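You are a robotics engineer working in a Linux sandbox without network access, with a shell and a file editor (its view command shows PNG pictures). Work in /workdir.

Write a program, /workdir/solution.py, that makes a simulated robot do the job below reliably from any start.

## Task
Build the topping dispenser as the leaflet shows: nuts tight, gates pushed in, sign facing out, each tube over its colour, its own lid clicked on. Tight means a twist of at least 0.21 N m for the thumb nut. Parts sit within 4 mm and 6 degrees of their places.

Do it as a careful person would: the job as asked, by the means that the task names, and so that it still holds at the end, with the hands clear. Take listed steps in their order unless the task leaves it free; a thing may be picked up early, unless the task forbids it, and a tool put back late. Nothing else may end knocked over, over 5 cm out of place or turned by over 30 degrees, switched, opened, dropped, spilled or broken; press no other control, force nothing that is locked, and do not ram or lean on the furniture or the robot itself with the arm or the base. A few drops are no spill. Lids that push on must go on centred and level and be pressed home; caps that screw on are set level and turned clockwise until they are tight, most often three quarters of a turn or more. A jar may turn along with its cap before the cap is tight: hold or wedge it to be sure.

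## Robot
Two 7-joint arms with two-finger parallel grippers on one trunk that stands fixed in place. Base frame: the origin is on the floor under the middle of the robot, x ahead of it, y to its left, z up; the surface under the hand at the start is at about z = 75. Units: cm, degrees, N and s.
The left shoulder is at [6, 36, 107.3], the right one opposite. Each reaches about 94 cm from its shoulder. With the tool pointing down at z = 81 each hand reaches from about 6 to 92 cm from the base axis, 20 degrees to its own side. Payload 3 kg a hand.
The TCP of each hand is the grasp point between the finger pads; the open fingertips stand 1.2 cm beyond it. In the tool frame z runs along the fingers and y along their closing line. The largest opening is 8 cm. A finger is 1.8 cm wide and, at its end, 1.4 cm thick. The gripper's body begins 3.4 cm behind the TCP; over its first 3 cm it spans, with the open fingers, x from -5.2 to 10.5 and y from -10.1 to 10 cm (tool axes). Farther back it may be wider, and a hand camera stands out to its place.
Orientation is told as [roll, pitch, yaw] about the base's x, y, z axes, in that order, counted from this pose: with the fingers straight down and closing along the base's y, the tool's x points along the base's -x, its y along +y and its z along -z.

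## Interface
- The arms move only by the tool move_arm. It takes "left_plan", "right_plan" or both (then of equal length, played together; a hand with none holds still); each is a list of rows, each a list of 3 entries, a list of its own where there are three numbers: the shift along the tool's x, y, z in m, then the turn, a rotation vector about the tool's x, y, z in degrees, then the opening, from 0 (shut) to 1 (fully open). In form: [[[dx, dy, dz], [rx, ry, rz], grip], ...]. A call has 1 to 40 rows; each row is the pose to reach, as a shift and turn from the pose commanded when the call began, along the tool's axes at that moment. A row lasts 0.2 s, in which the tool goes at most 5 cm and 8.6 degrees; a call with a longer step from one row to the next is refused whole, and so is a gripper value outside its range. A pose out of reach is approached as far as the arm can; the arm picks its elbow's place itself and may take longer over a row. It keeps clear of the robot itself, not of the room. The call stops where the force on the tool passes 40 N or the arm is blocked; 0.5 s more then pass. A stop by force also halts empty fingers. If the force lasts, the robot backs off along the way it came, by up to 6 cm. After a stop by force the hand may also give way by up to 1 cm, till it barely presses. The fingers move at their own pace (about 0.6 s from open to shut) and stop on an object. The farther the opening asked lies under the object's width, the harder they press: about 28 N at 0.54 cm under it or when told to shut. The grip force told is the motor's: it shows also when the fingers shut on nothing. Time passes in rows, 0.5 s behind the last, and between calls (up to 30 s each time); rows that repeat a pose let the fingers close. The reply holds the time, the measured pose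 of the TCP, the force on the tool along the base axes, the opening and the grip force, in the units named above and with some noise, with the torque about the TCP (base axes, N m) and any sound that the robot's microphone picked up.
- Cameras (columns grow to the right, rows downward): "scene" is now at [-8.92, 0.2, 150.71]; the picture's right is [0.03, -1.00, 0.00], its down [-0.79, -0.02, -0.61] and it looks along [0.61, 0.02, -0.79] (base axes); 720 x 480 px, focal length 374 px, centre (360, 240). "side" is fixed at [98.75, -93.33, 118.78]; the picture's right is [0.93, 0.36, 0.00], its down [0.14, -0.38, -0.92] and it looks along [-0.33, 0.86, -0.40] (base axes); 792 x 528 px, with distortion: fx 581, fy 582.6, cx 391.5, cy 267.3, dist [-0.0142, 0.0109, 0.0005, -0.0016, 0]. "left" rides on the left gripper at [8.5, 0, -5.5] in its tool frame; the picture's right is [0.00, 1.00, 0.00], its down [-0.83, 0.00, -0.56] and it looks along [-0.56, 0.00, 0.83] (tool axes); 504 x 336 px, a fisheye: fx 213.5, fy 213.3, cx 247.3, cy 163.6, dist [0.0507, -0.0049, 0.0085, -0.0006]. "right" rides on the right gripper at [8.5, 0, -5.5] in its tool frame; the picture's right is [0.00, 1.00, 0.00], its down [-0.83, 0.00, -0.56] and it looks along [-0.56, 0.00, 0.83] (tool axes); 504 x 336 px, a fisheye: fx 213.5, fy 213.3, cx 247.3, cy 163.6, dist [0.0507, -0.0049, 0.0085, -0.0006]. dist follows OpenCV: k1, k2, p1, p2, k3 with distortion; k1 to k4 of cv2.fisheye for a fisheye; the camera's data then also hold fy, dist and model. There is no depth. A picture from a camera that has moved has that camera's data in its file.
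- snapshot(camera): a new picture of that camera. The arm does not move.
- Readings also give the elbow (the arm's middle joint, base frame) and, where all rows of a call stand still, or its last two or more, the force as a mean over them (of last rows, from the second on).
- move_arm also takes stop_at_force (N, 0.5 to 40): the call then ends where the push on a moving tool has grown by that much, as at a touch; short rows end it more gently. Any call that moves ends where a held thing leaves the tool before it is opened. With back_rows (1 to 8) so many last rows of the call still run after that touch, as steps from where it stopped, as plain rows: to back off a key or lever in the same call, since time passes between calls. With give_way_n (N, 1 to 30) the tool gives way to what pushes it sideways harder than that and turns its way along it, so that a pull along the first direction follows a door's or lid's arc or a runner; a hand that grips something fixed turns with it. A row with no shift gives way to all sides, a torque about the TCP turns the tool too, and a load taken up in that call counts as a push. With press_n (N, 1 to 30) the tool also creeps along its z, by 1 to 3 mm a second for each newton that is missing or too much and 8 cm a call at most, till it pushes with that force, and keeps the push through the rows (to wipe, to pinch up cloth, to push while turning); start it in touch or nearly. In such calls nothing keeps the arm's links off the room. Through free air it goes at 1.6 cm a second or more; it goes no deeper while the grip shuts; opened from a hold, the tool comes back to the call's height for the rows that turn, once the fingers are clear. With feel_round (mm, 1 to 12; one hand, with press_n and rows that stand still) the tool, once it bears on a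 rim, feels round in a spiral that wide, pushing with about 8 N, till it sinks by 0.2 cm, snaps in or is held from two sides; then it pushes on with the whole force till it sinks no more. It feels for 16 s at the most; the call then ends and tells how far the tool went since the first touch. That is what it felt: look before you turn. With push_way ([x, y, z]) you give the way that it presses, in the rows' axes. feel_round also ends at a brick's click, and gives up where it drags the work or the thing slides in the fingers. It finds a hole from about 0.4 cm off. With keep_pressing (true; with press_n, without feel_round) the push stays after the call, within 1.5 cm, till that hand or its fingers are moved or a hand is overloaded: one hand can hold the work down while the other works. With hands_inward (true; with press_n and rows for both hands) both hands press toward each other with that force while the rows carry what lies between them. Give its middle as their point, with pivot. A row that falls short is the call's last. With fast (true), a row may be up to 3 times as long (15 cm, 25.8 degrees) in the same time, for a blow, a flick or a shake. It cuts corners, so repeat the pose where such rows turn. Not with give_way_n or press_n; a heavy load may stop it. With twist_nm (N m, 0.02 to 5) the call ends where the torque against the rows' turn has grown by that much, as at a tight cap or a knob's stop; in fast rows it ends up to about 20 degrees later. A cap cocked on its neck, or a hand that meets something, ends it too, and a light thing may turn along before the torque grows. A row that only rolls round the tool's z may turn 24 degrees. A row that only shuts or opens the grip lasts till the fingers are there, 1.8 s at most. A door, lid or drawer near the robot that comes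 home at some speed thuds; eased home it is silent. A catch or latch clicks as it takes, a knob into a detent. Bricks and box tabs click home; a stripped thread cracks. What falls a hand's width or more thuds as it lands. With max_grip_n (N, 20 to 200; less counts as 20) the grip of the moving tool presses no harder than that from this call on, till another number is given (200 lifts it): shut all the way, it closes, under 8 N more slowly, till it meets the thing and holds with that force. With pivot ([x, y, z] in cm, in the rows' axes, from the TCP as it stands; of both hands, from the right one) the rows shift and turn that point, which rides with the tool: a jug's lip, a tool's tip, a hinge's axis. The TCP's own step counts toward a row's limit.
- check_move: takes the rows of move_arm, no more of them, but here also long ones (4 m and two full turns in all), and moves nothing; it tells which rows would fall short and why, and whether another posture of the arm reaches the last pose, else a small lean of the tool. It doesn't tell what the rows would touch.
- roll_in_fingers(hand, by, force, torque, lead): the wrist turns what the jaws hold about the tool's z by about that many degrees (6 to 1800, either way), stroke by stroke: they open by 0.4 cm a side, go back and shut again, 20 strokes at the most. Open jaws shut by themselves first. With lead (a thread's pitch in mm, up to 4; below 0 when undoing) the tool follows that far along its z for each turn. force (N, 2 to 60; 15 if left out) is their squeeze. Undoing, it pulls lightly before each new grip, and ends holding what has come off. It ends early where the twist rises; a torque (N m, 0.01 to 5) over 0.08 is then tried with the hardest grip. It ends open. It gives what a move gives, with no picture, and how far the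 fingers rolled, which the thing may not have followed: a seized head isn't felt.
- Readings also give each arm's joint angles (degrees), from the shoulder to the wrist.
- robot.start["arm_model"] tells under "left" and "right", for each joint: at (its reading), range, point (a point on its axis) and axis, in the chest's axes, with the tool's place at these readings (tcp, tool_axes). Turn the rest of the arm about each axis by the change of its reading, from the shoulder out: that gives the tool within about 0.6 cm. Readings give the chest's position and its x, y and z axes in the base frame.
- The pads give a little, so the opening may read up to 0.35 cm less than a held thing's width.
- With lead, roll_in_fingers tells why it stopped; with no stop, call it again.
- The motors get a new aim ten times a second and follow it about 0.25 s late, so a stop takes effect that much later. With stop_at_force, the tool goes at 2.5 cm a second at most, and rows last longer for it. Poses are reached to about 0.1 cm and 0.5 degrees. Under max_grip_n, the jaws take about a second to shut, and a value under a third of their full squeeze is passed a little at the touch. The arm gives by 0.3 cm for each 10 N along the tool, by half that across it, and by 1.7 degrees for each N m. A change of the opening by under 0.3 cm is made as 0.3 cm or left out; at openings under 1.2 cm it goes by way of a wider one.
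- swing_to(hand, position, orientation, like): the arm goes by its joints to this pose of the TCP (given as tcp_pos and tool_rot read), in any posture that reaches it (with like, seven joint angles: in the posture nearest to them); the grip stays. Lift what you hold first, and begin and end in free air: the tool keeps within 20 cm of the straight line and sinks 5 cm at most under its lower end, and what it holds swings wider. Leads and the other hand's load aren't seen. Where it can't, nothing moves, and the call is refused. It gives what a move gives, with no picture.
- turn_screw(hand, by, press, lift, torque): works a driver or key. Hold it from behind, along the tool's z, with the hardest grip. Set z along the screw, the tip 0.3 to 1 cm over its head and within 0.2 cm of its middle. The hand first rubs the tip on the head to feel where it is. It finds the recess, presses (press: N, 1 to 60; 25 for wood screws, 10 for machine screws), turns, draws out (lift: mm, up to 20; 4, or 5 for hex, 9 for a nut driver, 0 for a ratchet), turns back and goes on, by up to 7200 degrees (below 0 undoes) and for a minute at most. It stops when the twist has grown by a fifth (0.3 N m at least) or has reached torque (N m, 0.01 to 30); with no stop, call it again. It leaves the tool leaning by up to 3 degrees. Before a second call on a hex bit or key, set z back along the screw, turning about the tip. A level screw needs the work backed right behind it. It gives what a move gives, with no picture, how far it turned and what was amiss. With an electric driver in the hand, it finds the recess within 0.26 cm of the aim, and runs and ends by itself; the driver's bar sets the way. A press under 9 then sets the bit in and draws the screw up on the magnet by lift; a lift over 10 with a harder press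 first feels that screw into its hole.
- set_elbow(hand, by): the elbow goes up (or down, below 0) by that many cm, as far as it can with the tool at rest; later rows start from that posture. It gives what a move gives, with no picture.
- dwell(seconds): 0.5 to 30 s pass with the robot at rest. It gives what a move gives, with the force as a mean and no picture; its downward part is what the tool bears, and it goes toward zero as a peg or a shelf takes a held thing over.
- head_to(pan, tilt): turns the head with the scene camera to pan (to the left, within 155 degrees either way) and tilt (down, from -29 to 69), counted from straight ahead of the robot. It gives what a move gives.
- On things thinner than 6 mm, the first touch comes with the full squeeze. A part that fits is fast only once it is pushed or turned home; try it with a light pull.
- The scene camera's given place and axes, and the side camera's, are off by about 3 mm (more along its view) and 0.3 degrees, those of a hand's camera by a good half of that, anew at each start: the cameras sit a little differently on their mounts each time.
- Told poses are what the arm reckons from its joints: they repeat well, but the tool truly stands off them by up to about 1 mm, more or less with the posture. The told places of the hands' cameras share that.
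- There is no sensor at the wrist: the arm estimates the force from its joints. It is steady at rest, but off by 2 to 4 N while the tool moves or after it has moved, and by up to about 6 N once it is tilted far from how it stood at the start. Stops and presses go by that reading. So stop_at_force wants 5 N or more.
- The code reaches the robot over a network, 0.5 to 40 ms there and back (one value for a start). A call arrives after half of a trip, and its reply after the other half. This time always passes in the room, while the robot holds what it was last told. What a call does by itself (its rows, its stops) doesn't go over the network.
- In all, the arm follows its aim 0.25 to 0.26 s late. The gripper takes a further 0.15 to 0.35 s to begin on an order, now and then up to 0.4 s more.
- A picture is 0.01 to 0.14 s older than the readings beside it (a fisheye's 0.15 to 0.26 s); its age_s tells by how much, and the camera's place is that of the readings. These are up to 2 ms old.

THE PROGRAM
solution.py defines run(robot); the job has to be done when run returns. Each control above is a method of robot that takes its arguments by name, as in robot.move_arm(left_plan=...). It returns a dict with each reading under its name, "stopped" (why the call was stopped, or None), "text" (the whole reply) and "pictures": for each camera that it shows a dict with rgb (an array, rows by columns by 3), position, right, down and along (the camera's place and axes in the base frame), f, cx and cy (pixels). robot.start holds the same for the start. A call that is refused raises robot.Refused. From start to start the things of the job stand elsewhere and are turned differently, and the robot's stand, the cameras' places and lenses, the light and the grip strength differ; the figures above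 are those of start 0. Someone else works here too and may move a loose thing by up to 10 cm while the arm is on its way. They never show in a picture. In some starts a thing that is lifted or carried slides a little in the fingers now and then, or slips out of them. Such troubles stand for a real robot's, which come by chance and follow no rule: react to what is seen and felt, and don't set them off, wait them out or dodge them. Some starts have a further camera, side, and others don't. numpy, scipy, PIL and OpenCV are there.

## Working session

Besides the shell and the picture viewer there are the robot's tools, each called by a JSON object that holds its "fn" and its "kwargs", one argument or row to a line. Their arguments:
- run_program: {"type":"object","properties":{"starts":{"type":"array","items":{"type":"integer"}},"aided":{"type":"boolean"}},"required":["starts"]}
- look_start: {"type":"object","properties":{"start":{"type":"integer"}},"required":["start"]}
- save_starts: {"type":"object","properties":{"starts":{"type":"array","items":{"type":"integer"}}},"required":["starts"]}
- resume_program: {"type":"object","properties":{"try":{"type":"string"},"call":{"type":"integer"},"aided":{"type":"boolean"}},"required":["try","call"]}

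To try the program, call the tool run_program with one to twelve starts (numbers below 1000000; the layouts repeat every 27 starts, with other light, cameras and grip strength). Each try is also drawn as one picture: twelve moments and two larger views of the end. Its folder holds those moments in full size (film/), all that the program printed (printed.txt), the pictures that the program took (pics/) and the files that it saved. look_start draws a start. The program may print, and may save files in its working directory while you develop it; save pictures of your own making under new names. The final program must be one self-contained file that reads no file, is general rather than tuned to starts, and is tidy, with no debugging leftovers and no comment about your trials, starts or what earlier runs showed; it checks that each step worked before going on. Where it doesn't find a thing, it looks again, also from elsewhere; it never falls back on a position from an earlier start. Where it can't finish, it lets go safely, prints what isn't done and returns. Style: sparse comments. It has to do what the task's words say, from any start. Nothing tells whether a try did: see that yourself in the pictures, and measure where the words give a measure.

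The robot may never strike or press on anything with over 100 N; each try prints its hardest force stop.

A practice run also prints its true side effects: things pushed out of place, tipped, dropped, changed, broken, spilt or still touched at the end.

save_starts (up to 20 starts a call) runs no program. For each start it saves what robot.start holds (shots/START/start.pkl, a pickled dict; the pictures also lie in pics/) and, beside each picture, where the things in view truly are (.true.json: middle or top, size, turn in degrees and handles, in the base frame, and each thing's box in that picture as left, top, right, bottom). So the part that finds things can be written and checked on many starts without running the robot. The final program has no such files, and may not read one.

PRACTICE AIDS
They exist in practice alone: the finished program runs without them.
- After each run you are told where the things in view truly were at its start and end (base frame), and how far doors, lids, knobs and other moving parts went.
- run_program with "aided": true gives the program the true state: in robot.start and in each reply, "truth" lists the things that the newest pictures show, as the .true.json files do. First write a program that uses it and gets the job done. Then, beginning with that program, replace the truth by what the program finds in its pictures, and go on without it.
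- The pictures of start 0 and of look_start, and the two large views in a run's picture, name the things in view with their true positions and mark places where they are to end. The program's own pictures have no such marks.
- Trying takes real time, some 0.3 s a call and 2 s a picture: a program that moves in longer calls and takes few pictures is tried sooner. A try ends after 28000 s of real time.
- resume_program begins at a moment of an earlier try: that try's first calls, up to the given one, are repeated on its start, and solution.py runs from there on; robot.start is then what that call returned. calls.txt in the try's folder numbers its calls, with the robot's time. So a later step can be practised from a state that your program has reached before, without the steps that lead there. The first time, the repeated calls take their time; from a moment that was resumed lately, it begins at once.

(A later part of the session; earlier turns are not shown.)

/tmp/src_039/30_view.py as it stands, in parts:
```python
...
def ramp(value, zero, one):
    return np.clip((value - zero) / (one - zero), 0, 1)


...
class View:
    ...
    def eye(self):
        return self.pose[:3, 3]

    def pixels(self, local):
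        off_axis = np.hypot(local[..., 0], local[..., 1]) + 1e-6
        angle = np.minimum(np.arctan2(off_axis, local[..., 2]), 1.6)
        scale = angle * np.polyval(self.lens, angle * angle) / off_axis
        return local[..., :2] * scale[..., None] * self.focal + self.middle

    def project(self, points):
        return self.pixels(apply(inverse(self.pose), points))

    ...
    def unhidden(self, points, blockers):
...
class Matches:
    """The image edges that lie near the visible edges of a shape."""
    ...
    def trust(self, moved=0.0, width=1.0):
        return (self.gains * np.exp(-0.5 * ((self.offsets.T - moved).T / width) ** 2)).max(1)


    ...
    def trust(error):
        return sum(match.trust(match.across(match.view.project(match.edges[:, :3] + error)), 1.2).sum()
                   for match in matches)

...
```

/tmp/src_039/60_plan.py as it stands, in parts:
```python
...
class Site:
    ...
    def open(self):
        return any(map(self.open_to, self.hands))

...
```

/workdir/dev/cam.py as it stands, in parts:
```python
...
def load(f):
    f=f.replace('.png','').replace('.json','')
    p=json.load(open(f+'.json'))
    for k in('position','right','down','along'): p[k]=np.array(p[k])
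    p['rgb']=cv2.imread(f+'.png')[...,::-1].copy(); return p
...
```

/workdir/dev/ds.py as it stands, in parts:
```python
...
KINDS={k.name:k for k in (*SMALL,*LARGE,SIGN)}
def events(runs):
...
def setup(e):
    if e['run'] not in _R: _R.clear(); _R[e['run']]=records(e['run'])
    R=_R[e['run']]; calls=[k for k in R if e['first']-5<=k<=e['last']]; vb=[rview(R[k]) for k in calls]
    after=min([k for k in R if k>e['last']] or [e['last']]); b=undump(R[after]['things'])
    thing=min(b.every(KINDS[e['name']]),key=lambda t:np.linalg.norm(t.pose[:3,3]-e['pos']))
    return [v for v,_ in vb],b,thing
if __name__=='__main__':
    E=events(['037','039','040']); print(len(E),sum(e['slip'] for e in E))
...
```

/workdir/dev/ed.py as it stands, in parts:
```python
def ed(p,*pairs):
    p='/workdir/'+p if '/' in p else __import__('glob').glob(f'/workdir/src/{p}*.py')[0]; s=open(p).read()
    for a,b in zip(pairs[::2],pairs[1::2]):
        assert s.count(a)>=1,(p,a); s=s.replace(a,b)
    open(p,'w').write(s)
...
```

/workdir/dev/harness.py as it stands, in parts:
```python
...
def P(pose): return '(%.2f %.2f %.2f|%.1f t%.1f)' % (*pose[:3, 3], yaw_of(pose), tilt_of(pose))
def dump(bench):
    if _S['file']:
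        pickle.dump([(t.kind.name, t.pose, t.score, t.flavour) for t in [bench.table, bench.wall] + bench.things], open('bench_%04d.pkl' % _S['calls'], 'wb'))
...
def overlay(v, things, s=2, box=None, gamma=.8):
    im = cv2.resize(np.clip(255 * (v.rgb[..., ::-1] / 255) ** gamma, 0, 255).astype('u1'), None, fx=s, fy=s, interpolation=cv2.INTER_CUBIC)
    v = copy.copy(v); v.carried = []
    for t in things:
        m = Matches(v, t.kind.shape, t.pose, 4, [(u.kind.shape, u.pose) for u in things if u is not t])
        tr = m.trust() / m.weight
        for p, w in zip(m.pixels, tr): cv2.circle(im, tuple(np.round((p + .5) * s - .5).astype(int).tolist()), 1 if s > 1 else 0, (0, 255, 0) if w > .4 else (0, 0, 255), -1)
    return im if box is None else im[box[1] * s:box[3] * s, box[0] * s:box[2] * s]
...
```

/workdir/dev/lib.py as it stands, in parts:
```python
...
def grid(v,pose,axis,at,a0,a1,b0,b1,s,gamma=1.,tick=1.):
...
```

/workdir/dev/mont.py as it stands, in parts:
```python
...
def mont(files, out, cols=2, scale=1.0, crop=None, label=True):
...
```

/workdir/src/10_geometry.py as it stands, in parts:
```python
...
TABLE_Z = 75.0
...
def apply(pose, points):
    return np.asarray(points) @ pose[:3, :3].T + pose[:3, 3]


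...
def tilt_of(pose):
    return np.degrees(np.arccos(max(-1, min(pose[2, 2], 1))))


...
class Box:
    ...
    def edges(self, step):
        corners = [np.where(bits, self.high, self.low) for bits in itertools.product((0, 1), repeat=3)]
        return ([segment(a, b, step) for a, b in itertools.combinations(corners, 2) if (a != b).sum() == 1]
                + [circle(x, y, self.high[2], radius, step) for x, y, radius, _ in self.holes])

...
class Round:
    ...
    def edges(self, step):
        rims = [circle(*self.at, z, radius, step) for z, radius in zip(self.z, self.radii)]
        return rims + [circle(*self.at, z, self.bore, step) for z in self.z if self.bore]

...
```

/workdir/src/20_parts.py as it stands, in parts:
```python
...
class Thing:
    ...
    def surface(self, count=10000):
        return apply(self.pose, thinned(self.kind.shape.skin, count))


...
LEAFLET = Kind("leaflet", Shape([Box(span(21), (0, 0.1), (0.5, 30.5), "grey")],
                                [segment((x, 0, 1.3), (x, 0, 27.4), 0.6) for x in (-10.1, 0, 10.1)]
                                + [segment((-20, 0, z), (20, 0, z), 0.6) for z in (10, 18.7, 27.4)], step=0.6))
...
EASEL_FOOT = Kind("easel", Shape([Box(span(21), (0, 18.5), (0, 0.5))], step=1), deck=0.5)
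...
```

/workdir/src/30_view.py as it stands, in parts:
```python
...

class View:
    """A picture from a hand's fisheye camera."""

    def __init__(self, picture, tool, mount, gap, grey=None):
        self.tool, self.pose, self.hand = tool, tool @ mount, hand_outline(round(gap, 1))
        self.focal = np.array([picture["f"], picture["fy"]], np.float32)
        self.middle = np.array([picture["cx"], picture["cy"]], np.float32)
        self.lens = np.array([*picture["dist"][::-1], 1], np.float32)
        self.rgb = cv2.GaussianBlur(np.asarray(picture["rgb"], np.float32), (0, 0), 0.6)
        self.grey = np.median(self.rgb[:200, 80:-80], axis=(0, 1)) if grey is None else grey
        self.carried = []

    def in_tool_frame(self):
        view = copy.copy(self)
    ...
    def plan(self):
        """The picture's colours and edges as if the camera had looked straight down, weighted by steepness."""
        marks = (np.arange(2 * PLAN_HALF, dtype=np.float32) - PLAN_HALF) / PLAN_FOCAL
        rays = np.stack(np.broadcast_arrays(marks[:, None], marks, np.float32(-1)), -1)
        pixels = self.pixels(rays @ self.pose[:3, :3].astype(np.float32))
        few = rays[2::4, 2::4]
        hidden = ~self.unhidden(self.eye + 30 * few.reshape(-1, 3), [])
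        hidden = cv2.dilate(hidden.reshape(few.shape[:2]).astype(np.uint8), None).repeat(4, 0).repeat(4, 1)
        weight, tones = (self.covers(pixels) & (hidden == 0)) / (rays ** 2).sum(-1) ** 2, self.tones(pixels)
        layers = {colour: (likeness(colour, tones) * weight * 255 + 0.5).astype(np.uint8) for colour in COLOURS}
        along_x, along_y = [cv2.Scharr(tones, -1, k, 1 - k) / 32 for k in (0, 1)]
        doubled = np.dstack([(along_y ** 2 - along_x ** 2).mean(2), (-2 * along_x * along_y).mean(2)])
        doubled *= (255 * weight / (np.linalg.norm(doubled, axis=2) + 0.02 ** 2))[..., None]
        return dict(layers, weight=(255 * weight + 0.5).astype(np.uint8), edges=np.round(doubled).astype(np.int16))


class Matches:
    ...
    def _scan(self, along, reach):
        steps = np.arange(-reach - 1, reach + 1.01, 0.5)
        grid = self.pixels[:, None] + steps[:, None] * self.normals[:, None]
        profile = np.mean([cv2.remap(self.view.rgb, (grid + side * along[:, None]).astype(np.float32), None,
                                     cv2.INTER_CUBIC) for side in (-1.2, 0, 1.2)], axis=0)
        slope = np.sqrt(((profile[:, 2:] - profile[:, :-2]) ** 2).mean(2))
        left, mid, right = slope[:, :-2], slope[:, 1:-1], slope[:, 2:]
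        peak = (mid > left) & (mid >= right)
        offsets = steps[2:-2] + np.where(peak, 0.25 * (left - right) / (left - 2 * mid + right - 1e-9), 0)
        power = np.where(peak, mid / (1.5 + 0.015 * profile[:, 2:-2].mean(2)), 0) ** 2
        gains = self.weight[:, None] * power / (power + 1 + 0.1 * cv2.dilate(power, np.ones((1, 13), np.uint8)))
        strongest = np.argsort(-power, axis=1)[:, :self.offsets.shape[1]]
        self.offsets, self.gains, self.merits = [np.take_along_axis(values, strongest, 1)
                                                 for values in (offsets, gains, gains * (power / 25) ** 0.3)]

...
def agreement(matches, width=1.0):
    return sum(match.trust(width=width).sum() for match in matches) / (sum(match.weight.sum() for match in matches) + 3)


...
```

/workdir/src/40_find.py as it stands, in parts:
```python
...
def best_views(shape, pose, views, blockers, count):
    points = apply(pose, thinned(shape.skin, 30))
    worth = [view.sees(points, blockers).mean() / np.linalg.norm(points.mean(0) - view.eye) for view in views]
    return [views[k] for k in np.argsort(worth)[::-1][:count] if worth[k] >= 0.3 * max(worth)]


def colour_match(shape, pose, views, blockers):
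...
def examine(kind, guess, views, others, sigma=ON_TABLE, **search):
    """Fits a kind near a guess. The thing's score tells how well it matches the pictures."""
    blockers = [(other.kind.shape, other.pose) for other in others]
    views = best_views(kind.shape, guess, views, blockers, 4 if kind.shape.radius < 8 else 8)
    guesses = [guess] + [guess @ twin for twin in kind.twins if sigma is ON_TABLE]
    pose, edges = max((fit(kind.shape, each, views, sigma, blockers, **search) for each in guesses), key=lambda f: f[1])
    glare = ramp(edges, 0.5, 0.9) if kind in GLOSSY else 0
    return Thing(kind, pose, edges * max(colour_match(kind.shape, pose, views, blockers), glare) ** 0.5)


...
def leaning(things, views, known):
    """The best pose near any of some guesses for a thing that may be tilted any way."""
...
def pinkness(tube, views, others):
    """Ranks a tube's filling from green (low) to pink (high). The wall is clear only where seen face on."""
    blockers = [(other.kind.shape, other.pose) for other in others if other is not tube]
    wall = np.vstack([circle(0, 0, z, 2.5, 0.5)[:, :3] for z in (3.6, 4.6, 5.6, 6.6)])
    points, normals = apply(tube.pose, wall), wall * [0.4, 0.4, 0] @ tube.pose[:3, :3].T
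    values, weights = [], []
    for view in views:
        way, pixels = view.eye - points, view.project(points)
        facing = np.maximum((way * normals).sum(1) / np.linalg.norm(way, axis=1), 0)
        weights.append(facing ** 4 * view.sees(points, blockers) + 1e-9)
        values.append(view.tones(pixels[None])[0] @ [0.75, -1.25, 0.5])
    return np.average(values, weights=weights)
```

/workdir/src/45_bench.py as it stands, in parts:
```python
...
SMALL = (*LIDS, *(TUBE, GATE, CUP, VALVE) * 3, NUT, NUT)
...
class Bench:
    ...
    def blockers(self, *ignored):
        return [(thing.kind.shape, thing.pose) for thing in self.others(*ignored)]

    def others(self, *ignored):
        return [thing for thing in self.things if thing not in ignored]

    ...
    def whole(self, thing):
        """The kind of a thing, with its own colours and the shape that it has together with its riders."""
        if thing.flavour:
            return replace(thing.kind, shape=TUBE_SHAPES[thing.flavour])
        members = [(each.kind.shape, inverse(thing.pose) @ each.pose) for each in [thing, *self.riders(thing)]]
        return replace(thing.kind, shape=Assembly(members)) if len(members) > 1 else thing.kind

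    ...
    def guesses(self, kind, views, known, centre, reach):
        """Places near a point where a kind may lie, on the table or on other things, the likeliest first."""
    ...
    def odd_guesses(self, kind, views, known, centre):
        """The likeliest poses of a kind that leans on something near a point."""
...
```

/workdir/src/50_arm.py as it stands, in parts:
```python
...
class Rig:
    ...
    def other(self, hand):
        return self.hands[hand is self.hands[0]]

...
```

```bash
cd /workdir && cat > dev/ds1.py <<'E'
__name__='x'; exec(open('/workdir/dev/ds.py').read())
part=int(sys.argv[1]); E=[e for e in events(['039','040']) if e['slip'] and KINDS[e['name']] in SMALL]
runs=sorted({e['run'] for e in E}); out=[]
for e in [e for e in E if runs.index(e['run'])%2==part]:
    views,b,thing=setup(e); kind=b.whole(thing); known=b.others(thing)
    G=b.guesses(kind,views,known,e['place'],28)[:8]+[examine(kind,thing.pose,views,known,reach=4)]
    out.append((e,[(g.pose,g.score) for g in G]))
pickle.dump(out,open(f'/tmp/ds_{part}.pkl','wb'))
E
time (python dev/ds1.py 0 & python dev/ds1.py 1; wait); grep -n "class Shape" -A62 src/10_geometry.py
```

```text
222:class Shape:
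223-    """A union of solids. Its edges are rows of a point and a direction."""
224-
225-    def __init__(self, solids, lines=(), step=0.3):
226-        self.solids, self.lines, self.step = solids, list(lines), step
227-
228-    def distance(self, points):
229-        return np.min([solid.distance(points) for solid in self.solids], axis=0)
230-
231-    def hides(self, points, eye):
232-        return np.any([solid.hides(points, eye) for solid in self.solids], axis=0)
233-
234-    @cached_property
235-    def creases(self):
236-        edges = np.vstack([edge for solid in self.solids if solid.drawn for edge in solid.edges(self.step)])
237-        first = np.cross(edges[:, 3:], np.where(np.abs(edges[:, 5:]) > 0.9, [1, 0, 0], UP))
238-        second = np.cross(edges[:, 3:], first)
239-        filled = sum(self.distance(edges[:, :3] + a * first + b * second) < 0
240-                     for a in (-0.04, 0.04) for b in (-0.02, 0.02))
241-        return np.vstack([edges[filled % 2 == 1]] + self.lines)
242-
243-    def all_edges(self, eye):
244-        flanks = [edge for solid in self.solids if solid.drawn for edge in solid.flanks(eye, self.step)]
245-        return np.vstack([self.creases] + flanks)
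246-
247-    def outline(self, eye):
248-        edges = self.all_edges(eye)
249-        return edges[~self.hides(edges[:, :3], eye)]
250-
251-    @cached_property
252-    def skin(self):
253-        points = np.vstack([solid.skin(max(0.6, self.step)) for solid in self.solids])
254-        return points[self.distance(points) > -0.05]
255-
256-    @cached_property
257-    def hulls(self):
258-        return [solid.skin(5) for solid in self.solids]
259-
260-    @cached_property
261-    def paint(self):
262-        coats = [(solid.skin(2 * self.step), solid.colour) for solid in self.solids if solid.colour]
263-        points = np.vstack([points for points, _ in coats])
264-        colours = np.concatenate([[colour] * len(points) for points, colour in coats])
265-        outside = self.distance(points) > -0.01
266-        return points[outside], colours[outside]
267-
268-    def painted(self, eye, count):
269-        """Some points of the surface (with an eye, those that it sees) and their colours."""
270-        points, colours = self.paint
271-        chosen = np.random.default_rng(0).permutation(len(points))[:count]
272-        if eye is not None:
273-            chosen = chosen[~self.hides(points[chosen], eye)]
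274-        return points[chosen], colours[chosen]
275-
276-    @cached_property
277-    def centre(self):
278-        return (self.skin.min(0) + self.skin.max(0)) / 2
279-
280-    @cached_property
281-    def radius(self):
282-        return np.linalg.norm(self.skin - self.centre, axis=1).max()
283-
284-Traceback (most recent call last):
  File "/workdir/dev/ds1.py", line 1, in <module>
    __name__='x'; exec(open('/workdir/dev/ds.py').read())
                  ~~~~^^^^^^^^^^^^^^^^^^^^^^^^^^^^^^^^^^^
  File "<string>", line 1, in <module>
  File "<string>", line 5, in <module>
  File "/workdir/src/20_parts.py", line 75, in <module>
    @dataclass(eq=False)
     ~~~~~~~~~^^^^^^^^^^
    return _process_class(cls, init, repr, eq, order, unsafe_hash,
                          frozen, match_args, kw_only, slots,
                          weakref_slot)
    and _is_type(type, cls, dataclasses, dataclasses.KW_ONLY,
        ~~~~~~~~^^^^^^^^^^^^^^^^^^^^^^^^^^^^^^^^^^^^^^^^^^^^^
                 _is_kw_only))):
                 ^^^^^^^^^^^^
    ns = sys.modules.get(cls.__module__).__dict__
         ^^^^^^^^^^^^^^^^^^^^^^^^^^^^^^^^^^^^^^^^
AttributeError: 'NoneType' object has no attribute '__dict__'. Did you mean: '__dir__'?
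Traceback (most recent call last):
  File "/workdir/dev/ds1.py", line 1, in <module>
    __name__='x'; exec(open('/workdir/dev/ds.py').read())
                  ~~~~^^^^^^^^^^^^^^^^^^^^^^^^^^^^^^^^^^^
  File "<string>", line 1, in <module>
  File "<string>", line 5, in <module>
  File "/workdir/src/20_parts.py", line 75, in <module>
    @dataclass(eq=False)
     ~~~~~~~~~^^^^^^^^^^
AttributeError: 'NoneType' object has no attribute '__dict__'. Did you mean: '__dir__'?

real	0m0.228s
user	0m0.423s
sys	0m0.024s
```

```bash
cd /workdir && sed -i "s/^if __name__=='__main__':/if sys.argv[0].endswith('ds.py'):/" dev/ds.py && sed -i "s/^__name__='x'; //" dev/ds1.py && time (python dev/ds1.py 0 2>&1 | tail -5 & python dev/ds1.py 1 2>&1 | tail -5; wait)
cat > dev/ds2.py <<'E'
exec(open('/workdir/dev/ds.py').read())
from scipy.spatial import cKDTree
part=int(sys.argv[1]); out=[]
def feats(kind,pose,views,known):
    shape=kind.shape; bl=[(o.kind.shape,o.pose) for o in known]; f=np.zeros(9); views=best_views(shape,pose,views,bl,4); c=apply(pose,shape.centre)
    for v in views:
        m=Matches(v,shape,pose,4,bl)
        if not len(m.weight): continue
        t=m.trust(); pts=apply(pose,m.edges[:,:3]); floor=v.eye+(pts-v.eye)*((v.eye[2]-TABLE_Z)/np.maximum(v.eye[2]-pts[:,2:],1))
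        cl=~v.unhidden(floor,bl); ex=np.zeros(len(t),bool); wh=th=0
        for o in known:
            if np.linalg.norm(o.centre-c)<o.kind.shape.radius+12:
                k=Matches(v,o.kind.shape,o.pose,4,[x for x in bl if x[1] is not o.pose])
                if len(k.weight):
                    d=m.pixels[:,None]-k.pixels; ex|=((np.linalg.norm(d,axis=2)<3)&(np.abs((d*k.normals).sum(2))<1.5)&(np.abs(m.normals@k.normals.T)>.9)).any(1)
                    h=~v.unhidden(apply(o.pose,k.edges[:,:3]),[(shape,pose)]); wh+=k.weight[h].sum(); th+=k.trust()[h].sum()
        f[:8]+=m.weight.sum(),t.sum(),m.weight[cl].sum(),t[cl].sum(),m.weight[ex].sum(),t[ex].sum(),wh,th
    f[8]=colour_match(shape,pose,views,bl); return f
for e,G in pickle.load(open(f'/tmp/ds_{part}.pkl','rb')):
    views,b,thing=setup(e); kind=b.whole(thing); known=b.others(thing)
    out.append((e,[(apply(p,kind.shape.centre),tilt_of(p),s,feats(kind,p,views,known)) for p,s in G]))
pickle.dump(out,open(f'/tmp/df_{part}.pkl','wb'))
E
time (python dev/ds2.py 0 2>&1 | tail -5 & python dev/ds2.py 1 2>&1 | tail -5; wait)
```

```text
                  ~~~~~^^^
  File "<string>", line 21, in setup
  File "<string>", line 62, in rview
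  File "<string>", line 19, in undump
KeyError: 'table'
                  ~~~~~^^^
  File "<string>", line 21, in setup
  File "<string>", line 62, in rview
  File "<string>", line 19, in undump
KeyError: 'table'
Traceback (most recent call last):
  File "/workdir/dev/ds2.py", line 19, in <module>
    for e,G in pickle.load(open(f'/tmp/ds_{part}.pkl','rb')):
                           ~~~~^^^^^^^^^^^^^^^^^^^^^^^^^^^^
FileNotFoundError: [Errno 2] No such file or directory: '/tmp/ds_1.pkl'
Traceback (most recent call last):
  File "/workdir/dev/ds2.py", line 19, in <module>
    for e,G in pickle.load(open(f'/tmp/ds_{part}.pkl','rb')):
                           ~~~~^^^^^^^^^^^^^^^^^^^^^^^^^^^^
FileNotFoundError: [Errno 2] No such file or directory: '/tmp/ds_0.pkl'
real	0m0.347s
user	0m0.563s
sys	0m0.049s

real	0m0.253s
user	0m0.442s
sys	0m0.052s
```

```bash
cd /workdir && sed -i "/^KINDS=/d" dev/ds.py && time (python dev/ds1.py 0 2>&1 | tail -3 & python dev/ds1.py 1 2>&1 | tail -3; wait) && time (python dev/ds2.py 0 2>&1 | tail -3 & python dev/ds2.py 1 2>&1 | tail -3; wait)
```

```text
real	5m18.375s
user	8m4.675s
sys	0m1.979s

real	1m5.721s
user	1m57.110s
sys	0m0.295s
```

```bash
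cd /workdir && cat > dev/ds3.py <<'E'
import pickle,numpy as np,sys
np.set_printoptions(suppress=True,precision=2,linewidth=200)
D=sum([pickle.load(open(f'/tmp/df_{p}.pkl','rb')) for p in (0,1)],[])
PH={('040_start%d'%a,b) for a,b in [(0,312),(1,177),(1,209),(1,589),(1,679),(1,1457),(11,395),(14,177),(14,607),(14,667),(19,176),(19,680),(26,141),(3,217),(6,176),(6,506),(26,611),(14,1152),(3,716)]}|{('039_start124',381),('039_start127',702)}
rows=[]
for e,G in D:
    ph=(e['run'],e['first']) in PH; c0=G[-1][0]
    for k,(c,t,s,f) in enumerate(G):
        near=np.linalg.norm(c-c0)
        lab=('P' if near<3 else '?') if ph else ('T' if k==len(G)-1 else 'n' if near<5 else 'F')
        rows.append((lab,e['run'][1:3]+'_'+e['run'][9:],e['first'],e['name'][:6],c,t,s,f))
def show(r):
    f=r[7]; d=lambda a,b:a/max(b,1e-9)
    return '%s %s:%d %s %s t%.0f s%.2f W%.0f e%.2f cl%.2f ex%.2f/%.2f hid%.2f/%.2f col%.2f'%(*r[:4],np.round(r[4]).astype(int),r[5],r[6],f[0],d(f[1],f[0]),d(f[2],f[0]),d(f[4],f[0]),d(f[5],f[4]),d(f[6],f[0]),d(f[7],f[6]),f[8])
if sys.argv[0].endswith('ds3.py'):
    seen=set()
    for r in sorted(rows,key=lambda r:(r[0],-r[6])):
        key=r[:3]
        if key not in seen and ((r[0] in 'PF' and r[6]>.42) or (r[0]=='?' and r[6]>.4) or (r[0]=='T' and (r[7][2]/r[7][0]>.5 and r[6]<.66 or r[6]<.5))): seen.add(key); print(show(r))
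E
python dev/ds3.py
```

```text
? 40_26:611 valve  [48  8 78] t90 s0.75 W135 e0.78 cl0.03 ex0.03/0.85 hid0.02/0.55 col0.97
? 40_26:141 cup [ 46 -20  77] t0 s0.69 W247 e0.71 cl0.01 ex0.00/0.00 hid0.01/0.27 col0.98
? 40_19:176 cup [53 -9 77] t180 s0.67 W133 e0.70 cl0.11 ex0.00/0.00 hid0.26/0.22 col0.98
? 40_14:667 valve  [75 16 77] t56 s0.67 W396 e0.71 cl0.00 ex0.00/0.00 hid0.00/0.00 col0.90
? 40_1:679 thumb  [77 28 76] t0 s0.67 W77 e0.81 cl0.00 ex0.00/0.00 hid0.00/0.00 col0.74
? 40_14:607 thumb  [55 29 79] t0 s0.66 W126 e0.73 cl0.80 ex0.06/0.61 hid0.26/0.34 col0.86
? 40_1:177 cup [ 77 -18  77] t0 s0.64 W145 e0.66 cl0.21 ex0.06/0.68 hid0.15/0.48 col0.98
? 40_1:589 thumb  [77 28 76] t0 s0.62 W102 e0.79 cl0.00 ex0.00/0.00 hid0.00/0.00 col0.63
? 40_1:209 cup [80 -1 77] t0 s0.62 W308 e0.62 cl0.00 ex0.00/0.00 hid0.00/0.00 col0.99
? 40_19:680 thumb  [70 33 76] t0 s0.61 W102 e0.78 cl0.00 ex0.00/0.00 hid0.00/0.00 col0.65
? 40_14:1152 tube [46 29 80] t0 s0.60 W177 e0.72 cl0.34 ex0.01/0.57 hid0.40/0.17 col0.72
? 40_6:506 thumb  [57  2 78] t90 s0.58 W51 e0.64 cl0.73 ex0.65/0.77 hid0.70/0.66 col0.91
? 40_11:395 thumb  [76  7 76] t90 s0.54 W108 e0.61 cl0.00 ex0.02/0.78 hid0.00/0.00 col0.83
? 40_14:177 cup [61 12 78] t180 s0.52 W131 e0.53 cl1.00 ex0.65/0.67 hid1.74/0.61 col0.98
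? 40_3:217 cup [63 17 78] t180 s0.50 W70 e0.55 cl1.00 ex0.70/0.62 hid1.58/0.59 col0.90
? 40_0:312 cup [ 41 -27  77] t180 s0.46 W143 e0.51 cl0.16 ex0.00/0.00 hid0.23/0.33 col0.84
? 40_6:176 cup [39 25 77] t0 s0.43 W60 e0.46 cl1.00 ex0.00/0.00 hid0.06/0.36 col0.96
? 39_124:381 valve  [63  8 80] t90 s0.40 W133 e0.42 cl1.00 ex0.37/0.60 hid1.02/0.68 col0.96
? 40_1:1457 brown  [51  4 76] t0 s0.40 W102 e0.61 cl0.13 ex0.11/0.69 hid0.16/0.39 col0.45
F 40_3:717 valve  [54 22 78] t90 s0.78 W119 e0.81 cl0.15 ex0.01/0.48 hid0.03/0.40 col0.98
F 40_3:277 cup [ 37 -16  77] t0 s0.71 W186 e0.73 cl0.00 ex0.00/0.00 hid0.00/0.00 col0.99
F 40_14:214 cup [ 73 -24  77] t0 s0.70 W235 e0.72 cl0.02 ex0.01/0.41 hid0.01/0.39 col0.99
F 40_26:395 thumb  [64 38 76] t0 s0.69 W61 e0.78 cl0.00 ex0.11/0.57 hid0.00/0.00 col0.86
F 40_19:1421 brown  [ 42 -27  76] t0 s0.69 W141 e0.80 cl0.00 ex0.00/0.00 hid0.00/0.00 col0.78
F 40_19:231 cup [53 -9 77] t180 s0.69 W138 e0.72 cl0.08 ex0.03/0.84 hid0.19/0.27 col0.97
F 39_122:565 valve  [63 12 79] t180 s0.68 W24 e0.80 cl1.00 ex0.83/0.88 hid0.81/0.56 col0.92
F 40_9:319 cup [64 24 77] t0 s0.68 W226 e0.71 cl0.00 ex0.01/0.75 hid0.00/0.00 col0.92
F 40_26:198 cup [ 46 -20  77] t0 s0.66 W115 e0.68 cl0.00 ex0.02/0.90 hid0.00/0.00 col0.99
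F 40_0:780 valve  [77 23 78] t180 s0.65 W155 e0.68 cl0.00 ex0.00/0.21 hid0.00/0.00 col0.94
F 40_3:748 valve  [44 36 77] t56 s0.64 W261 e0.66 cl0.12 ex0.03/0.67 hid0.11/0.31 col0.96
F 40_6:535 thumb  [79 17 76] t0 s0.64 W106 e0.80 cl0.00 ex0.00/0.00 hid0.00/0.00 col0.58
F 40_1:287 cup [80 -1 77] t0 s0.62 W239 e0.63 cl0.00 ex0.00/0.00 hid0.00/0.00 col0.99
F 40_6:713 valve  [63  1 80] t103 s0.61 W65 e0.66 cl1.00 ex0.78/0.74 hid1.15/0.65 col0.94
F 39_133:554 valve  [61  1 80] t180 s0.59 W73 e0.64 cl1.00 ex0.61/0.81 hid1.15/0.61 col0.94
F 40_14:249 cup [ 73 -24  77] t0 s0.59 W102 e0.62 cl0.00 ex0.00/0.00 hid0.00/0.00 col0.99
F 40_19:855 valve  [64 20 80] t180 s0.59 W74 e0.66 cl1.00 ex0.36/0.64 hid0.63/0.53 col0.86
F 40_1:796 valve  [48 25 78] t56 s0.58 W16 e0.74 cl1.00 ex0.50/0.87 hid0.05/0.15 col0.87
F 40_16:142 cup [41  9 77] t180 s0.55 W19 e0.68 cl1.00 ex0.00/0.00 hid0.00/0.00 col0.90
F 40_6:743 valve  [38 27 78] t90 s0.55 W44 e0.66 cl1.00 ex0.00/0.00 hid0.00/0.00 col0.79
F 40_11:293 cup [46  2 78] t90 s0.55 W43 e0.62 cl1.00 ex0.02/0.77 hid0.00/0.00 col0.89
F 40_11:561 valve  [46 15 78] t0 s0.54 W76 e0.64 cl1.00 ex0.00/0.00 hid0.00/0.00 col0.76
F 40_1:757 valve  [62  6 80] t103 s0.54 W59 e0.59 cl0.96 ex0.62/0.67 hid0.94/0.55 col0.92
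F 40_3:247 cup [ 50 -12  77] t180 s0.52 W112 e0.54 cl0.25 ex0.00/0.00 hid0.38/0.37 col0.98
F 40_19:888 valve  [66 19 80] t180 s0.51 W72 e0.60 cl1.00 ex0.71/0.70 hid1.27/0.61 col0.78
F 40_26:113 cup [ 39 -13  77] t0 s0.51 W26 e0.61 cl1.00 ex0.00/0.00 hid0.00/0.00 col0.89
F 40_3:687 valve  [66  1 79] t90 s0.51 W91 e0.58 cl0.67 ex0.63/0.77 hid0.94/0.60 col0.81
F 40_26:505 valve  [64  7 79] t56 s0.51 W41 e0.57 cl1.00 ex0.58/0.71 hid0.84/0.67 col0.96
F 39_133:459 valve  [58 11 79] t0 s0.50 W140 e0.56 cl0.98 ex0.52/0.65 hid0.83/0.68 col0.85
F 40_19:1224 slide  [63  0 87] t0 s0.50 W22 e0.72 cl0.53 ex0.80/0.84 hid0.20/0.78 col0.62
F 40_17:557 thumb  [ 84 -22  76] t180 s0.50 W10 e0.75 cl1.00 ex0.00/0.00 hid0.00/0.00 col0.75
F 40_17:718 valve  [ 58 -10  80] t103 s0.50 W163 e0.53 cl0.98 ex0.45/0.62 hid0.63/0.62 col0.92
F 40_3:123 cup [39  7 78] t90 s0.49 W35 e0.56 cl1.00 ex0.00/0.00 hid0.00/0.00 col0.93
F 40_0:262 cup [59 -1 78] t180 s0.49 W115 e0.50 cl1.00 ex0.59/0.71 hid1.65/0.62 col0.99
F 40_1:929 valve  [65 12 79] t90 s0.49 W89 e0.51 cl1.00 ex0.52/0.67 hid0.62/0.56 col0.98
F 40_6:144 cup [63 13 78] t180 s0.48 W106 e0.50 cl1.00 ex0.57/0.60 hid1.75/0.57 col0.99
F 40_8:180 cup [61 14 78] t180 s0.47 W120 e0.49 cl1.00 ex0.38/0.65 hid1.39/0.61 col0.98
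F 40_9:726 valve  [ 87 -45  78] t56 s0.47 W75 e0.51 cl1.00 ex0.17/0.72 hid0.00/0.00 col0.92
F 39_133:612 valve  [47 27 80] t103 s0.47 W39 e0.62 cl0.38 ex0.76/0.69 hid0.03/0.78 col0.67
F 40_3:593 thumb  [60  1 78] t180 s0.46 W22 e0.58 cl1.00 ex0.34/0.66 hid0.50/0.62 col0.83
F 40_16:225 cup [57  3 79] t180 s0.46 W37 e0.59 cl1.00 ex0.78/0.66 hid2.16/0.42 col0.71
F 40_0:127 cup [ 79 -44  77] t180 s0.46 W124 e0.50 cl0.77 ex0.46/0.65 hid1.41/0.61 col0.89
F 39_122:594 valve  [64  7 79] t90 s0.45 W42 e0.52 cl0.94 ex0.45/0.79 hid0.74/0.57 col0.86
F 40_14:573 valve  [56 49 80] t180 s0.45 W112 e0.51 cl0.88 ex0.45/0.62 hid0.88/0.67 col0.82
F 40_11:207 cup [63 12 78] t180 s0.44 W120 e0.46 cl1.00 ex0.51/0.59 hid1.40/0.63 col0.99
F 40_11:1122 tube [45 24 78] t90 s0.44 W7 e0.79 cl1.00 ex0.00/0.00 hid0.00/0.00 col0.67
F 40_8:299 cup [59  1 79] t90 s0.44 W143 e0.46 cl1.00 ex0.49/0.60 hid1.53/0.56 col0.95
F 39_122:372 valve  [57 48 80] t90 s0.44 W211 e0.48 cl0.87 ex0.47/0.63 hid0.86/0.72 col0.84
F 40_6:217 cup [58  8 79] t90 s0.43 W180 e0.49 cl0.41 ex0.10/0.63 hid1.50/0.45 col0.81
F 40_3:165 cup [60  1 78] t0 s0.43 W77 e0.63 cl1.00 ex0.69/0.70 hid1.05/0.67 col0.61
F 40_26:973 tube [35 10 80] t0 s0.43 W6 e0.82 cl1.00 ex0.00/0.00 hid0.00/0.00 col0.60
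F 40_3:450 thumb  [69 18 77] t180 s0.43 W145 e0.45 cl1.00 ex0.27/0.66 hid0.56/0.60 col0.95
F 40_17:659 valve  [59  4 79] t56 s0.42 W342 e0.44 cl0.90 ex0.36/0.59 hid0.87/0.61 col0.95
F 40_17:238 cup [48 41 77] t180 s0.42 W109 e0.46 cl0.72 ex0.31/0.65 hid1.53/0.55 col0.91
F 40_17:184 cup [41 25 77] t180 s0.42 W109 e0.45 cl0.56 ex0.37/0.63 hid1.72/0.56 col0.94
P 40_26:611 valve  [64 -8 81] t164 s0.80 W58 e0.77 cl1.00 ex0.93/0.81 hid0.50/0.71 col0.95
P 40_1:209 cup [ 77 -18  77] t0 s0.67 W372 e0.68 cl0.07 ex0.04/0.78 hid0.05/0.63 col0.99
P 40_1:679 thumb  [67 16 77] t87 s0.57 W18 e0.81 cl1.00 ex0.79/0.87 hid1.24/0.56 col0.66
P 40_11:395 thumb  [67 -4 77] t88 s0.52 W94 e0.57 cl1.00 ex0.38/0.56 hid0.34/0.65 col0.87
P 40_14:177 cup [39 -2 77] t180 s0.51 W30 e0.61 cl0.98 ex0.18/0.70 hid0.00/0.00 col0.85
P 40_3:217 cup [61  2 79] t81 s0.51 W174 e0.53 cl1.00 ex0.52/0.72 hid1.60/0.56 col0.97
P 39_124:381 valve  [60 11 80] t103 s0.51 W138 e0.56 cl1.00 ex0.46/0.81 hid1.02/0.62 col0.84
P 40_1:589 thumb  [69 15 78] t90 s0.49 W77 e0.60 cl0.98 ex0.70/0.70 hid0.72/0.70 col0.72
P 40_26:141 cup [ 62 -11  79] t33 s0.49 W239 e0.50 cl1.00 ex0.55/0.70 hid0.75/0.67 col0.99
P 40_14:607 thumb  [58 16 78] t90 s0.48 W94 e0.51 cl0.85 ex0.49/0.73 hid0.40/0.59 col0.93
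P 40_1:177 cup [60  0 78] t180 s0.46 W105 e0.52 cl1.00 ex0.57/0.62 hid1.91/0.54 col0.82
P 40_14:1152 tube [39 15 78] t90 s0.45 W65 e0.66 cl1.00 ex0.11/0.77 hid0.05/0.72 col0.51
P 40_0:312 cup [58  0 78] t180 s0.44 W149 e0.45 cl1.00 ex0.45/0.66 hid1.70/0.57 col0.99
P 40_14:667 valve  [63 10 81] t68 s0.44 W144 e0.49 cl1.00 ex0.40/0.69 hid1.00/0.70 col0.85
P 40_19:176 cup [60  2 79] t180 s0.44 W149 e0.45 cl1.00 ex0.47/0.69 hid1.38/0.60 col0.98
P 40_19:680 thumb  [62 21 78] t180 s0.44 W47 e0.51 cl1.00 ex0.32/0.60 hid0.97/0.54 col0.82
P 40_6:506 thumb  [65  4 78] t180 s0.43 W26 e0.53 cl1.00 ex0.31/0.82 hid0.61/0.49 col0.80
T 40_26:395 thumb  [75 24 77] t56 s0.65 W29 e0.78 cl0.54 ex1.00/0.78 hid0.30/0.80 col0.85
T 40_0:780 valve  [62 -3 80] t161 s0.62 W76 e0.66 cl1.00 ex0.57/0.88 hid0.99/0.53 col0.95
T 40_3:544 slide  [56 38 79] t0 s0.61 W242 e0.69 cl1.00 ex0.03/0.77 hid0.15/0.24 col0.80
T 40_11:1052 tube [61  4 92] t30 s0.59 W219 e0.72 cl0.78 ex0.24/0.74 hid2.81/0.25 col0.69
T 39_127:378 valve  [58 48 78] t0 s0.58 W467 e0.68 cl0.88 ex0.07/0.70 hid0.19/0.37 col0.74
T 40_11:1122 tube [61 25 82] t0 s0.55 W122 e0.74 cl0.93 ex0.08/0.64 hid0.25/0.25 col0.57
T 40_11:207 cup [63  4 78] t0 s0.53 W246 e0.55 cl1.00 ex0.21/0.51 hid0.60/0.45 col0.97
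T 40_9:319 cup [46 14 79] t83 s0.52 W197 e0.54 cl1.00 ex0.49/0.79 hid1.06/0.60 col0.93
T 40_14:989 slide  [79 32 76] t90 s0.50 W251 e0.76 cl0.00 ex0.00/0.00 hid0.00/0.00 col0.44
T 40_19:1360 tube [49 22 80] t0 s0.50 W155 e0.70 cl0.10 ex0.00/0.00 hid0.10/0.16 col0.52
T 40_1:1333 tube [73 60 77] t90 s0.49 W219 e0.58 cl0.00 ex0.00/0.00 hid0.00/0.00 col0.74
T 40_6:535 thumb  [73 15 76] t90 s0.48 W107 e0.56 cl0.01 ex0.02/0.41 hid0.01/0.11 col0.78
T 40_19:1421 brown  [ 59 -22  78] t71 s0.48 W200 e0.59 cl0.64 ex0.62/0.72 hid0.57/0.74 col0.69
T 40_17:1205 tube [ 50 -25  80] t0 s0.47 W288 e0.67 cl0.00 ex0.00/0.00 hid0.00/0.00 col0.51
T 40_14:214 cup [62 -3 79] t144 s0.47 W89 e0.52 cl1.00 ex0.62/0.66 hid1.94/0.61 col0.86
T 40_3:1059 tube [70 31 77] t90 s0.46 W301 e0.56 cl0.11 ex0.05/0.69 hid0.20/0.40 col0.68
T 40_8:180 cup [62  7 78] t0 s0.46 W212 e0.48 cl1.00 ex0.21/0.41 hid0.63/0.41 col0.92
T 40_14:533 tube [56 37 82] t0 s0.44 W311 e0.68 cl0.86 ex0.04/0.71 hid0.32/0.21 col0.42
```

```bash
cd /workdir && rm -rf /tmp/src_040 && cp -r src /tmp/src_040 && cat dev/ed.py && python - <<'E'
exec(open('dev/ed.py').read())
ed('30','''        self.carried = []

    def in_tool_frame''','''        self.carried, self.claims, self.doubt = [], None, 0

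    def without(self, things):
        """A copy for searching, in which the edges of known things and the leaflet's print count for little."""
        view, claims = copy.copy(self), np.zeros(self.rgb.shape, np.float32)
        for thing in sorted(things, key=lambda each: each.kind not in (LEAFLET, EASEL_FOOT)):
            if thing.kind in (LEAFLET, EASEL_FOOT):
                cv2.fillConvexPoly(claims, cv2.convexHull(self.project(thing.surface(300)).astype(np.int32)), (0, 0, 0.35))
            match = Matches(self, thing.kind.shape, thing.pose, 2, outlines(things, thing))
            ends = match.pixels[:, None] + (match.normals[:, ::-1] * (2, -2))[:, None] * [[-1], [1]]
            for line, normal in zip(np.round(ends).astype(int).tolist(), match.normals.tolist()):
                cv2.line(claims, *line, (*normal, 0), 2)
        view.claims, view.doubt = claims, 2
        vars(view).pop("plan", None)
        return view

    def novelty(self, pixels, normals=None):
        """How much of the edges at some pixels is not accounted for."""
        if self.claims is None:
            return 1
        claims = cv2.remap(self.claims, pixels.astype(np.float32), None, cv2.INTER_NEAREST)
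        alike = np.linalg.norm(claims[..., :2], axis=2) if normals is None else np.abs((claims[..., :2] * normals).sum(2))
        return 1 - np.maximum(ramp(alike, 0.8, 0.92), claims[..., 2])

    def in_tool_frame''',
'''        doubled *= (255 * weight / (np''','''        doubled *= (255 * weight * self.novelty(pixels) / (np''',
'''        strongest = np.argsort(-power''','''        gains *= self.view.novelty(grid[:, 2:-2], self.normals[:, None])
        strongest = np.argsort(-power''',
'''    return sum(match.trust(width=width).sum() for match in matches) / (sum(match.weight.sum() for match in matches) + 3)''',
'''    expected = sum(match.weight.sum() + match.view.doubt for match in matches) + 3
    return sum(match.trust(width=width).sum() for match in matches) / expected''',
'''class View:''','''def outlines(things, *ignored):
    return [(thing.kind.shape, thing.pose) for thing in things if thing not in ignored]


class View:''')
ed('40','''    blockers = [(other.kind.shape, other.pose) for other in others]
''','''    blockers = outlines(others)
''','''[(other.kind.shape, other.pose) for other in others if other is not tube]''','outlines(others, tube)')
ed('45','[(thing.kind.shape, thing.pose) for thing in self.others(*ignored)]','outlines(self.things, *ignored)')
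E
cat > dev/ds4.py <<'E'
exec(open('/workdir/dev/ds.py').read())
part=int(sys.argv[1]); want=[a.split(':') for a in sys.argv[2].split()][part::2]; E=events(['039','040'])
for r,c in want:
    e=next(e for e in E if e['run']==(r if '_' in r else '040_start'+r) and e['first']==int(c)); t0=time.time()
    views,b,thing=setup(e); kind=b.whole(thing); known=b.others(thing); views=[v.without(known) for v in views]; t1=time.time()
    G=b.guesses(kind,views,known,e['place'],28); H=[]
    for g in G:
        if all(np.linalg.norm(g.centre-h.centre)>3 for h in H): H.append(g)
    t2=time.time(); L=leaning(G[:1]+b.odd_guesses(kind,views,known,G[0].centre),views,known)
    f=lambda g:'%s t%.0f %.2f'%(np.round(g.centre).astype(int),tilt_of(g.pose),g.score)
    print(r,c,e['name'][:6],' | '.join(map(f,H[:3])),'LEAN',f(L),'%.0f %.0f %.0fs'%(t1-t0,t2-t1,time.time()-t2),flush=True)
E
W="0:312 0:780 1:177 1:589 1:1457 3:217 6:176 6:506 6:144 6:217 8:180 8:401 9:319 11:207 11:395 11:1052 11:561 14:177 14:214 14:607 14:533 16:301 19:1421 26:395 26:611 039_start124:381 039_start127:702 17:1205"
time (python dev/ds4.py 0 "$W" > /tmp/a0 2>&1 & python dev/ds4.py 1 "$W" >/tmp/a1 2>&1; wait); cat /tmp/a0 /tmp/a1
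```

```text
def ed(p,*pairs):
    p='/workdir/'+p if '/' in p else __import__('glob').glob(f'/workdir/src/{p}*.py')[0]; s=open(p).read()
    for a,b in zip(pairs[::2],pairs[1::2]):
        assert s.count(a)>=1,(p,a); s=s.replace(a,b)
    open(p,'w').write(s)
def cut(p,a,b,new=''):
    p=__import__('glob').glob(f'/workdir/src/{p}*.py')[0]; s=open(p).read(); i=s.index(a); j=s.index(b,i+1) if b else len(s)
    open(p,'w').write(s[:i]+new+s[j:])
0 312 cup [ 41 -27  77] t180 0.43 | [52 -2 77] t90 0.27 | [ 58 -15  79] t90 0.26 LEAN [ 41 -28  77] t26 0.62 0 3 4s
1 177 cup [ 77 -18  77] t0 0.57 | [ 86 -18  79] t90 0.30 | [45  6 77] t0 0.26 LEAN [ 77 -18  77] t175 0.60 0 2 4s
1 1457 brown  [51  4 76] t180 0.28 | [52  2 78] t90 0.26 | [56 28 78] t0 0.18 LEAN [51  4 77] t29 0.37 0 2 5s
6 176 cup [58  7 79] t90 0.33 | [77 -8 77] t0 0.27 | [ 61 -18  77] t180 0.27 LEAN [55  7 78] t87 0.38 0 3 6s
6 144 cup [35 -7 78] t90 0.47 | [55  1 77] t0 0.38 | [59  9 79] t90 0.34 LEAN [36 -7 78] t91 0.51 0 2 3s
8 180 cup [57  8 79] t90 0.32 | [48 34 77] t0 0.30 | [53 13 78] t180 0.27 LEAN [57 10 78] t91 0.37 0 2 6s
9 319 cup [64 24 77] t0 0.65 | [57 29 77] t0 0.26 | [42 16 79] t90 0.25 LEAN [64 24 77] t0 0.66 0 2 4s
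11 395 thumb  [76  7 76] t90 0.50 | [76  4 76] t90 0.30 | [68 -6 77] t0 0.26 LEAN [76  7 76] t87 0.50 0 2 4s
11 561 valve  [79 10 78] t0 0.61 | [55 -4 77] t90 0.35 | [46 15 78] t0 0.32 LEAN [79 10 78] t0 0.61 0 18 7s
14 214 cup [ 73 -24  77] t0 0.68 | [53 -5 77] t0 0.45 | [56 -3 79] t90 0.33 LEAN [ 73 -24  77] t0 0.69 0 2 4s
14 533 tube [56 37 82] t0 0.41 | [52 38 80] t90 0.16 | [62 11 79] t90 0.14 LEAN [56 38 82] t1 0.47 0 3 6s
19 1421 brown  [ 42 -27  76] t0 0.67 | [59  0 86] t180 0.22 | [ 44 -25  78] t90 0.21 LEAN [ 42 -27  76] t2 0.69 0 2 4s
26 611 valve  [48  8 78] t90 0.69 | [ 47 -20  78] t180 0.37 | [ 37 -17  78] t180 0.36 LEAN [48  8 78] t90 0.70 0 12 5s
039_start127 702 tube [44 32 77] t90 0.24 | [52  3 80] t0 0.18 | [60 16 82] t0 0.15 LEAN [42 30 79] t36 0.45 2 7 7s
0 780 valve  [77 23 78] t180 0.63 | [58 -8 80] t180 0.36 | [74 19 78] t0 0.36 LEAN [77 23 78] t180 0.64 0 11 4s
1 589 thumb  [77 28 76] t0 0.57 | [91 35 76] t90 0.33 | [63 24 77] t0 0.28 LEAN [77 28 76] t2 0.58 0 2 3s
3 217 cup [ 50 -13  77] t180 0.43 | [ 36 -16  77] t180 0.29 | [59  1 79] t180 0.29 LEAN [ 50 -13  77] t18 0.60 0 2 4s
6 506 thumb  [73 15 76] t0 0.37 | [46 26 79] t0 0.30 | [56 -3 77] t180 0.29 LEAN [73 15 76] t15 0.43 0 2 4s
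6 217 cup [59 12 79] t90 0.34 | [58  8 79] t90 0.34 | [62 -2 78] t180 0.34 LEAN [56 12 79] t86 0.39 0 2 5s
8 401 bridge [53  7 76] t0 0.62 | [53 15 76] t0 0.53 | [53 11 76] t0 0.50 LEAN [53  7 77] t17 0.71 0 1 26s
11 207 cup [55  4 77] t90 0.38 | [76  4 77] t180 0.34 | [55 -3 77] t90 0.34 LEAN [55  5 78] t88 0.43 0 2 5s
11 1052 tube [54 -2 80] t0 0.23 | [60  2 82] t0 0.19 | [50 26 80] t0 0.17 LEAN [54 -2 80] t5 0.26 0 2 7s
14 177 cup [53 -5 77] t0 0.48 | [54  2 77] t90 0.33 | [54  5 77] t90 0.30 LEAN [52 -5 77] t160 0.70 0 3 6s
14 607 thumb  [55 29 79] t0 0.60 | [75 37 76] t0 0.35 | [57 11 77] t0 0.31 LEAN [55 29 79] t2 0.61 0 2 3s
16 301 bridge [49  8 76] t0 0.57 | [49  0 76] t0 0.42 LEAN [49  8 76] t0 0.63 0 1 26s
26 395 thumb  [64 38 76] t0 0.61 | [74 25 76] t0 0.35 | [61  8 77] t180 0.34 LEAN [64 38 76] t2 0.62 0 2 3s
039_start124 381 valve  [64 14 79] t56 0.28 | [63  9 80] t0 0.27 | [65 18 79] t56 0.26 LEAN [63 14 80] t65 0.34 0 12 7s
17 1205 tube [ 50 -25  80] t0 0.46 | [52 -2 81] t0 0.13 | [ 75 -25  80] t0 0.12 LEAN [ 50 -25  80] t1 0.48 0 2 5s
real	2m35.647s
user	4m47.891s
sys	0m0.873s
```

```bash
cd /workdir && cat > dev/ds5.py <<'E'
exec(open('/workdir/dev/ds.py').read())
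E=events(['039','040']); ims=[]
for r,c in [a.split(':') for a in sys.argv[1].split()]:
    e=next(e for e in E if e['run']==(r if '_' in r else '040_start'+r) and e['first']==int(c))
    raw,b,thing=setup(e); kind=b.whole(thing); known=b.others(thing); views=[v.without(known) for v in raw]
    G=b.guesses(kind,views,known,e['place'],28); g=G[0]
    print(r,c,P(g.pose),g.score,'old',P(thing.pose),examine(kind,thing.pose,views,known,reach=4).score,leaning([thing],views,known).score)
    for v in best_views(kind.shape,g.pose,raw,outlines(known),2):
        x,y=np.clip(v.project(g.centre),55,[504-55,336-55]).astype(int); ims.append(overlay(v,[g],3,(x-55,y-55,x+55,y+55)))
mont(ims,'/tmp/m.png',4)
E
python dev/ds5.py "6:144 8:180 11:207 6:217"
```

```text
6 144 (35.26 -5.22 77.95|-0.2 t90.0) 0.4658265891706997 old (53.66 0.84 78.91|76.3 t147.5) 0.624863344211397 0.6358981492459324
8 180 (58.25 8.50 79.05|-89.5 t90.0) 0.3210503401276855 old (61.99 6.80 76.40|90.9 t0.2) 0.3731359798346562 0.45228120481177086
11 207 (53.47 4.42 77.45|92.0 t90.0) 0.3809918344033125 old (63.30 3.86 76.79|91.1 t0.3) 0.4085674516133868 0.42036194739379973
6 217 (60.64 11.39 79.05|-100.1 t90.0) 0.34275108556129535 old (62.58 -2.26 77.81|5.7 t19.3) 0.5221565114459149 0.5282295924687133
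```

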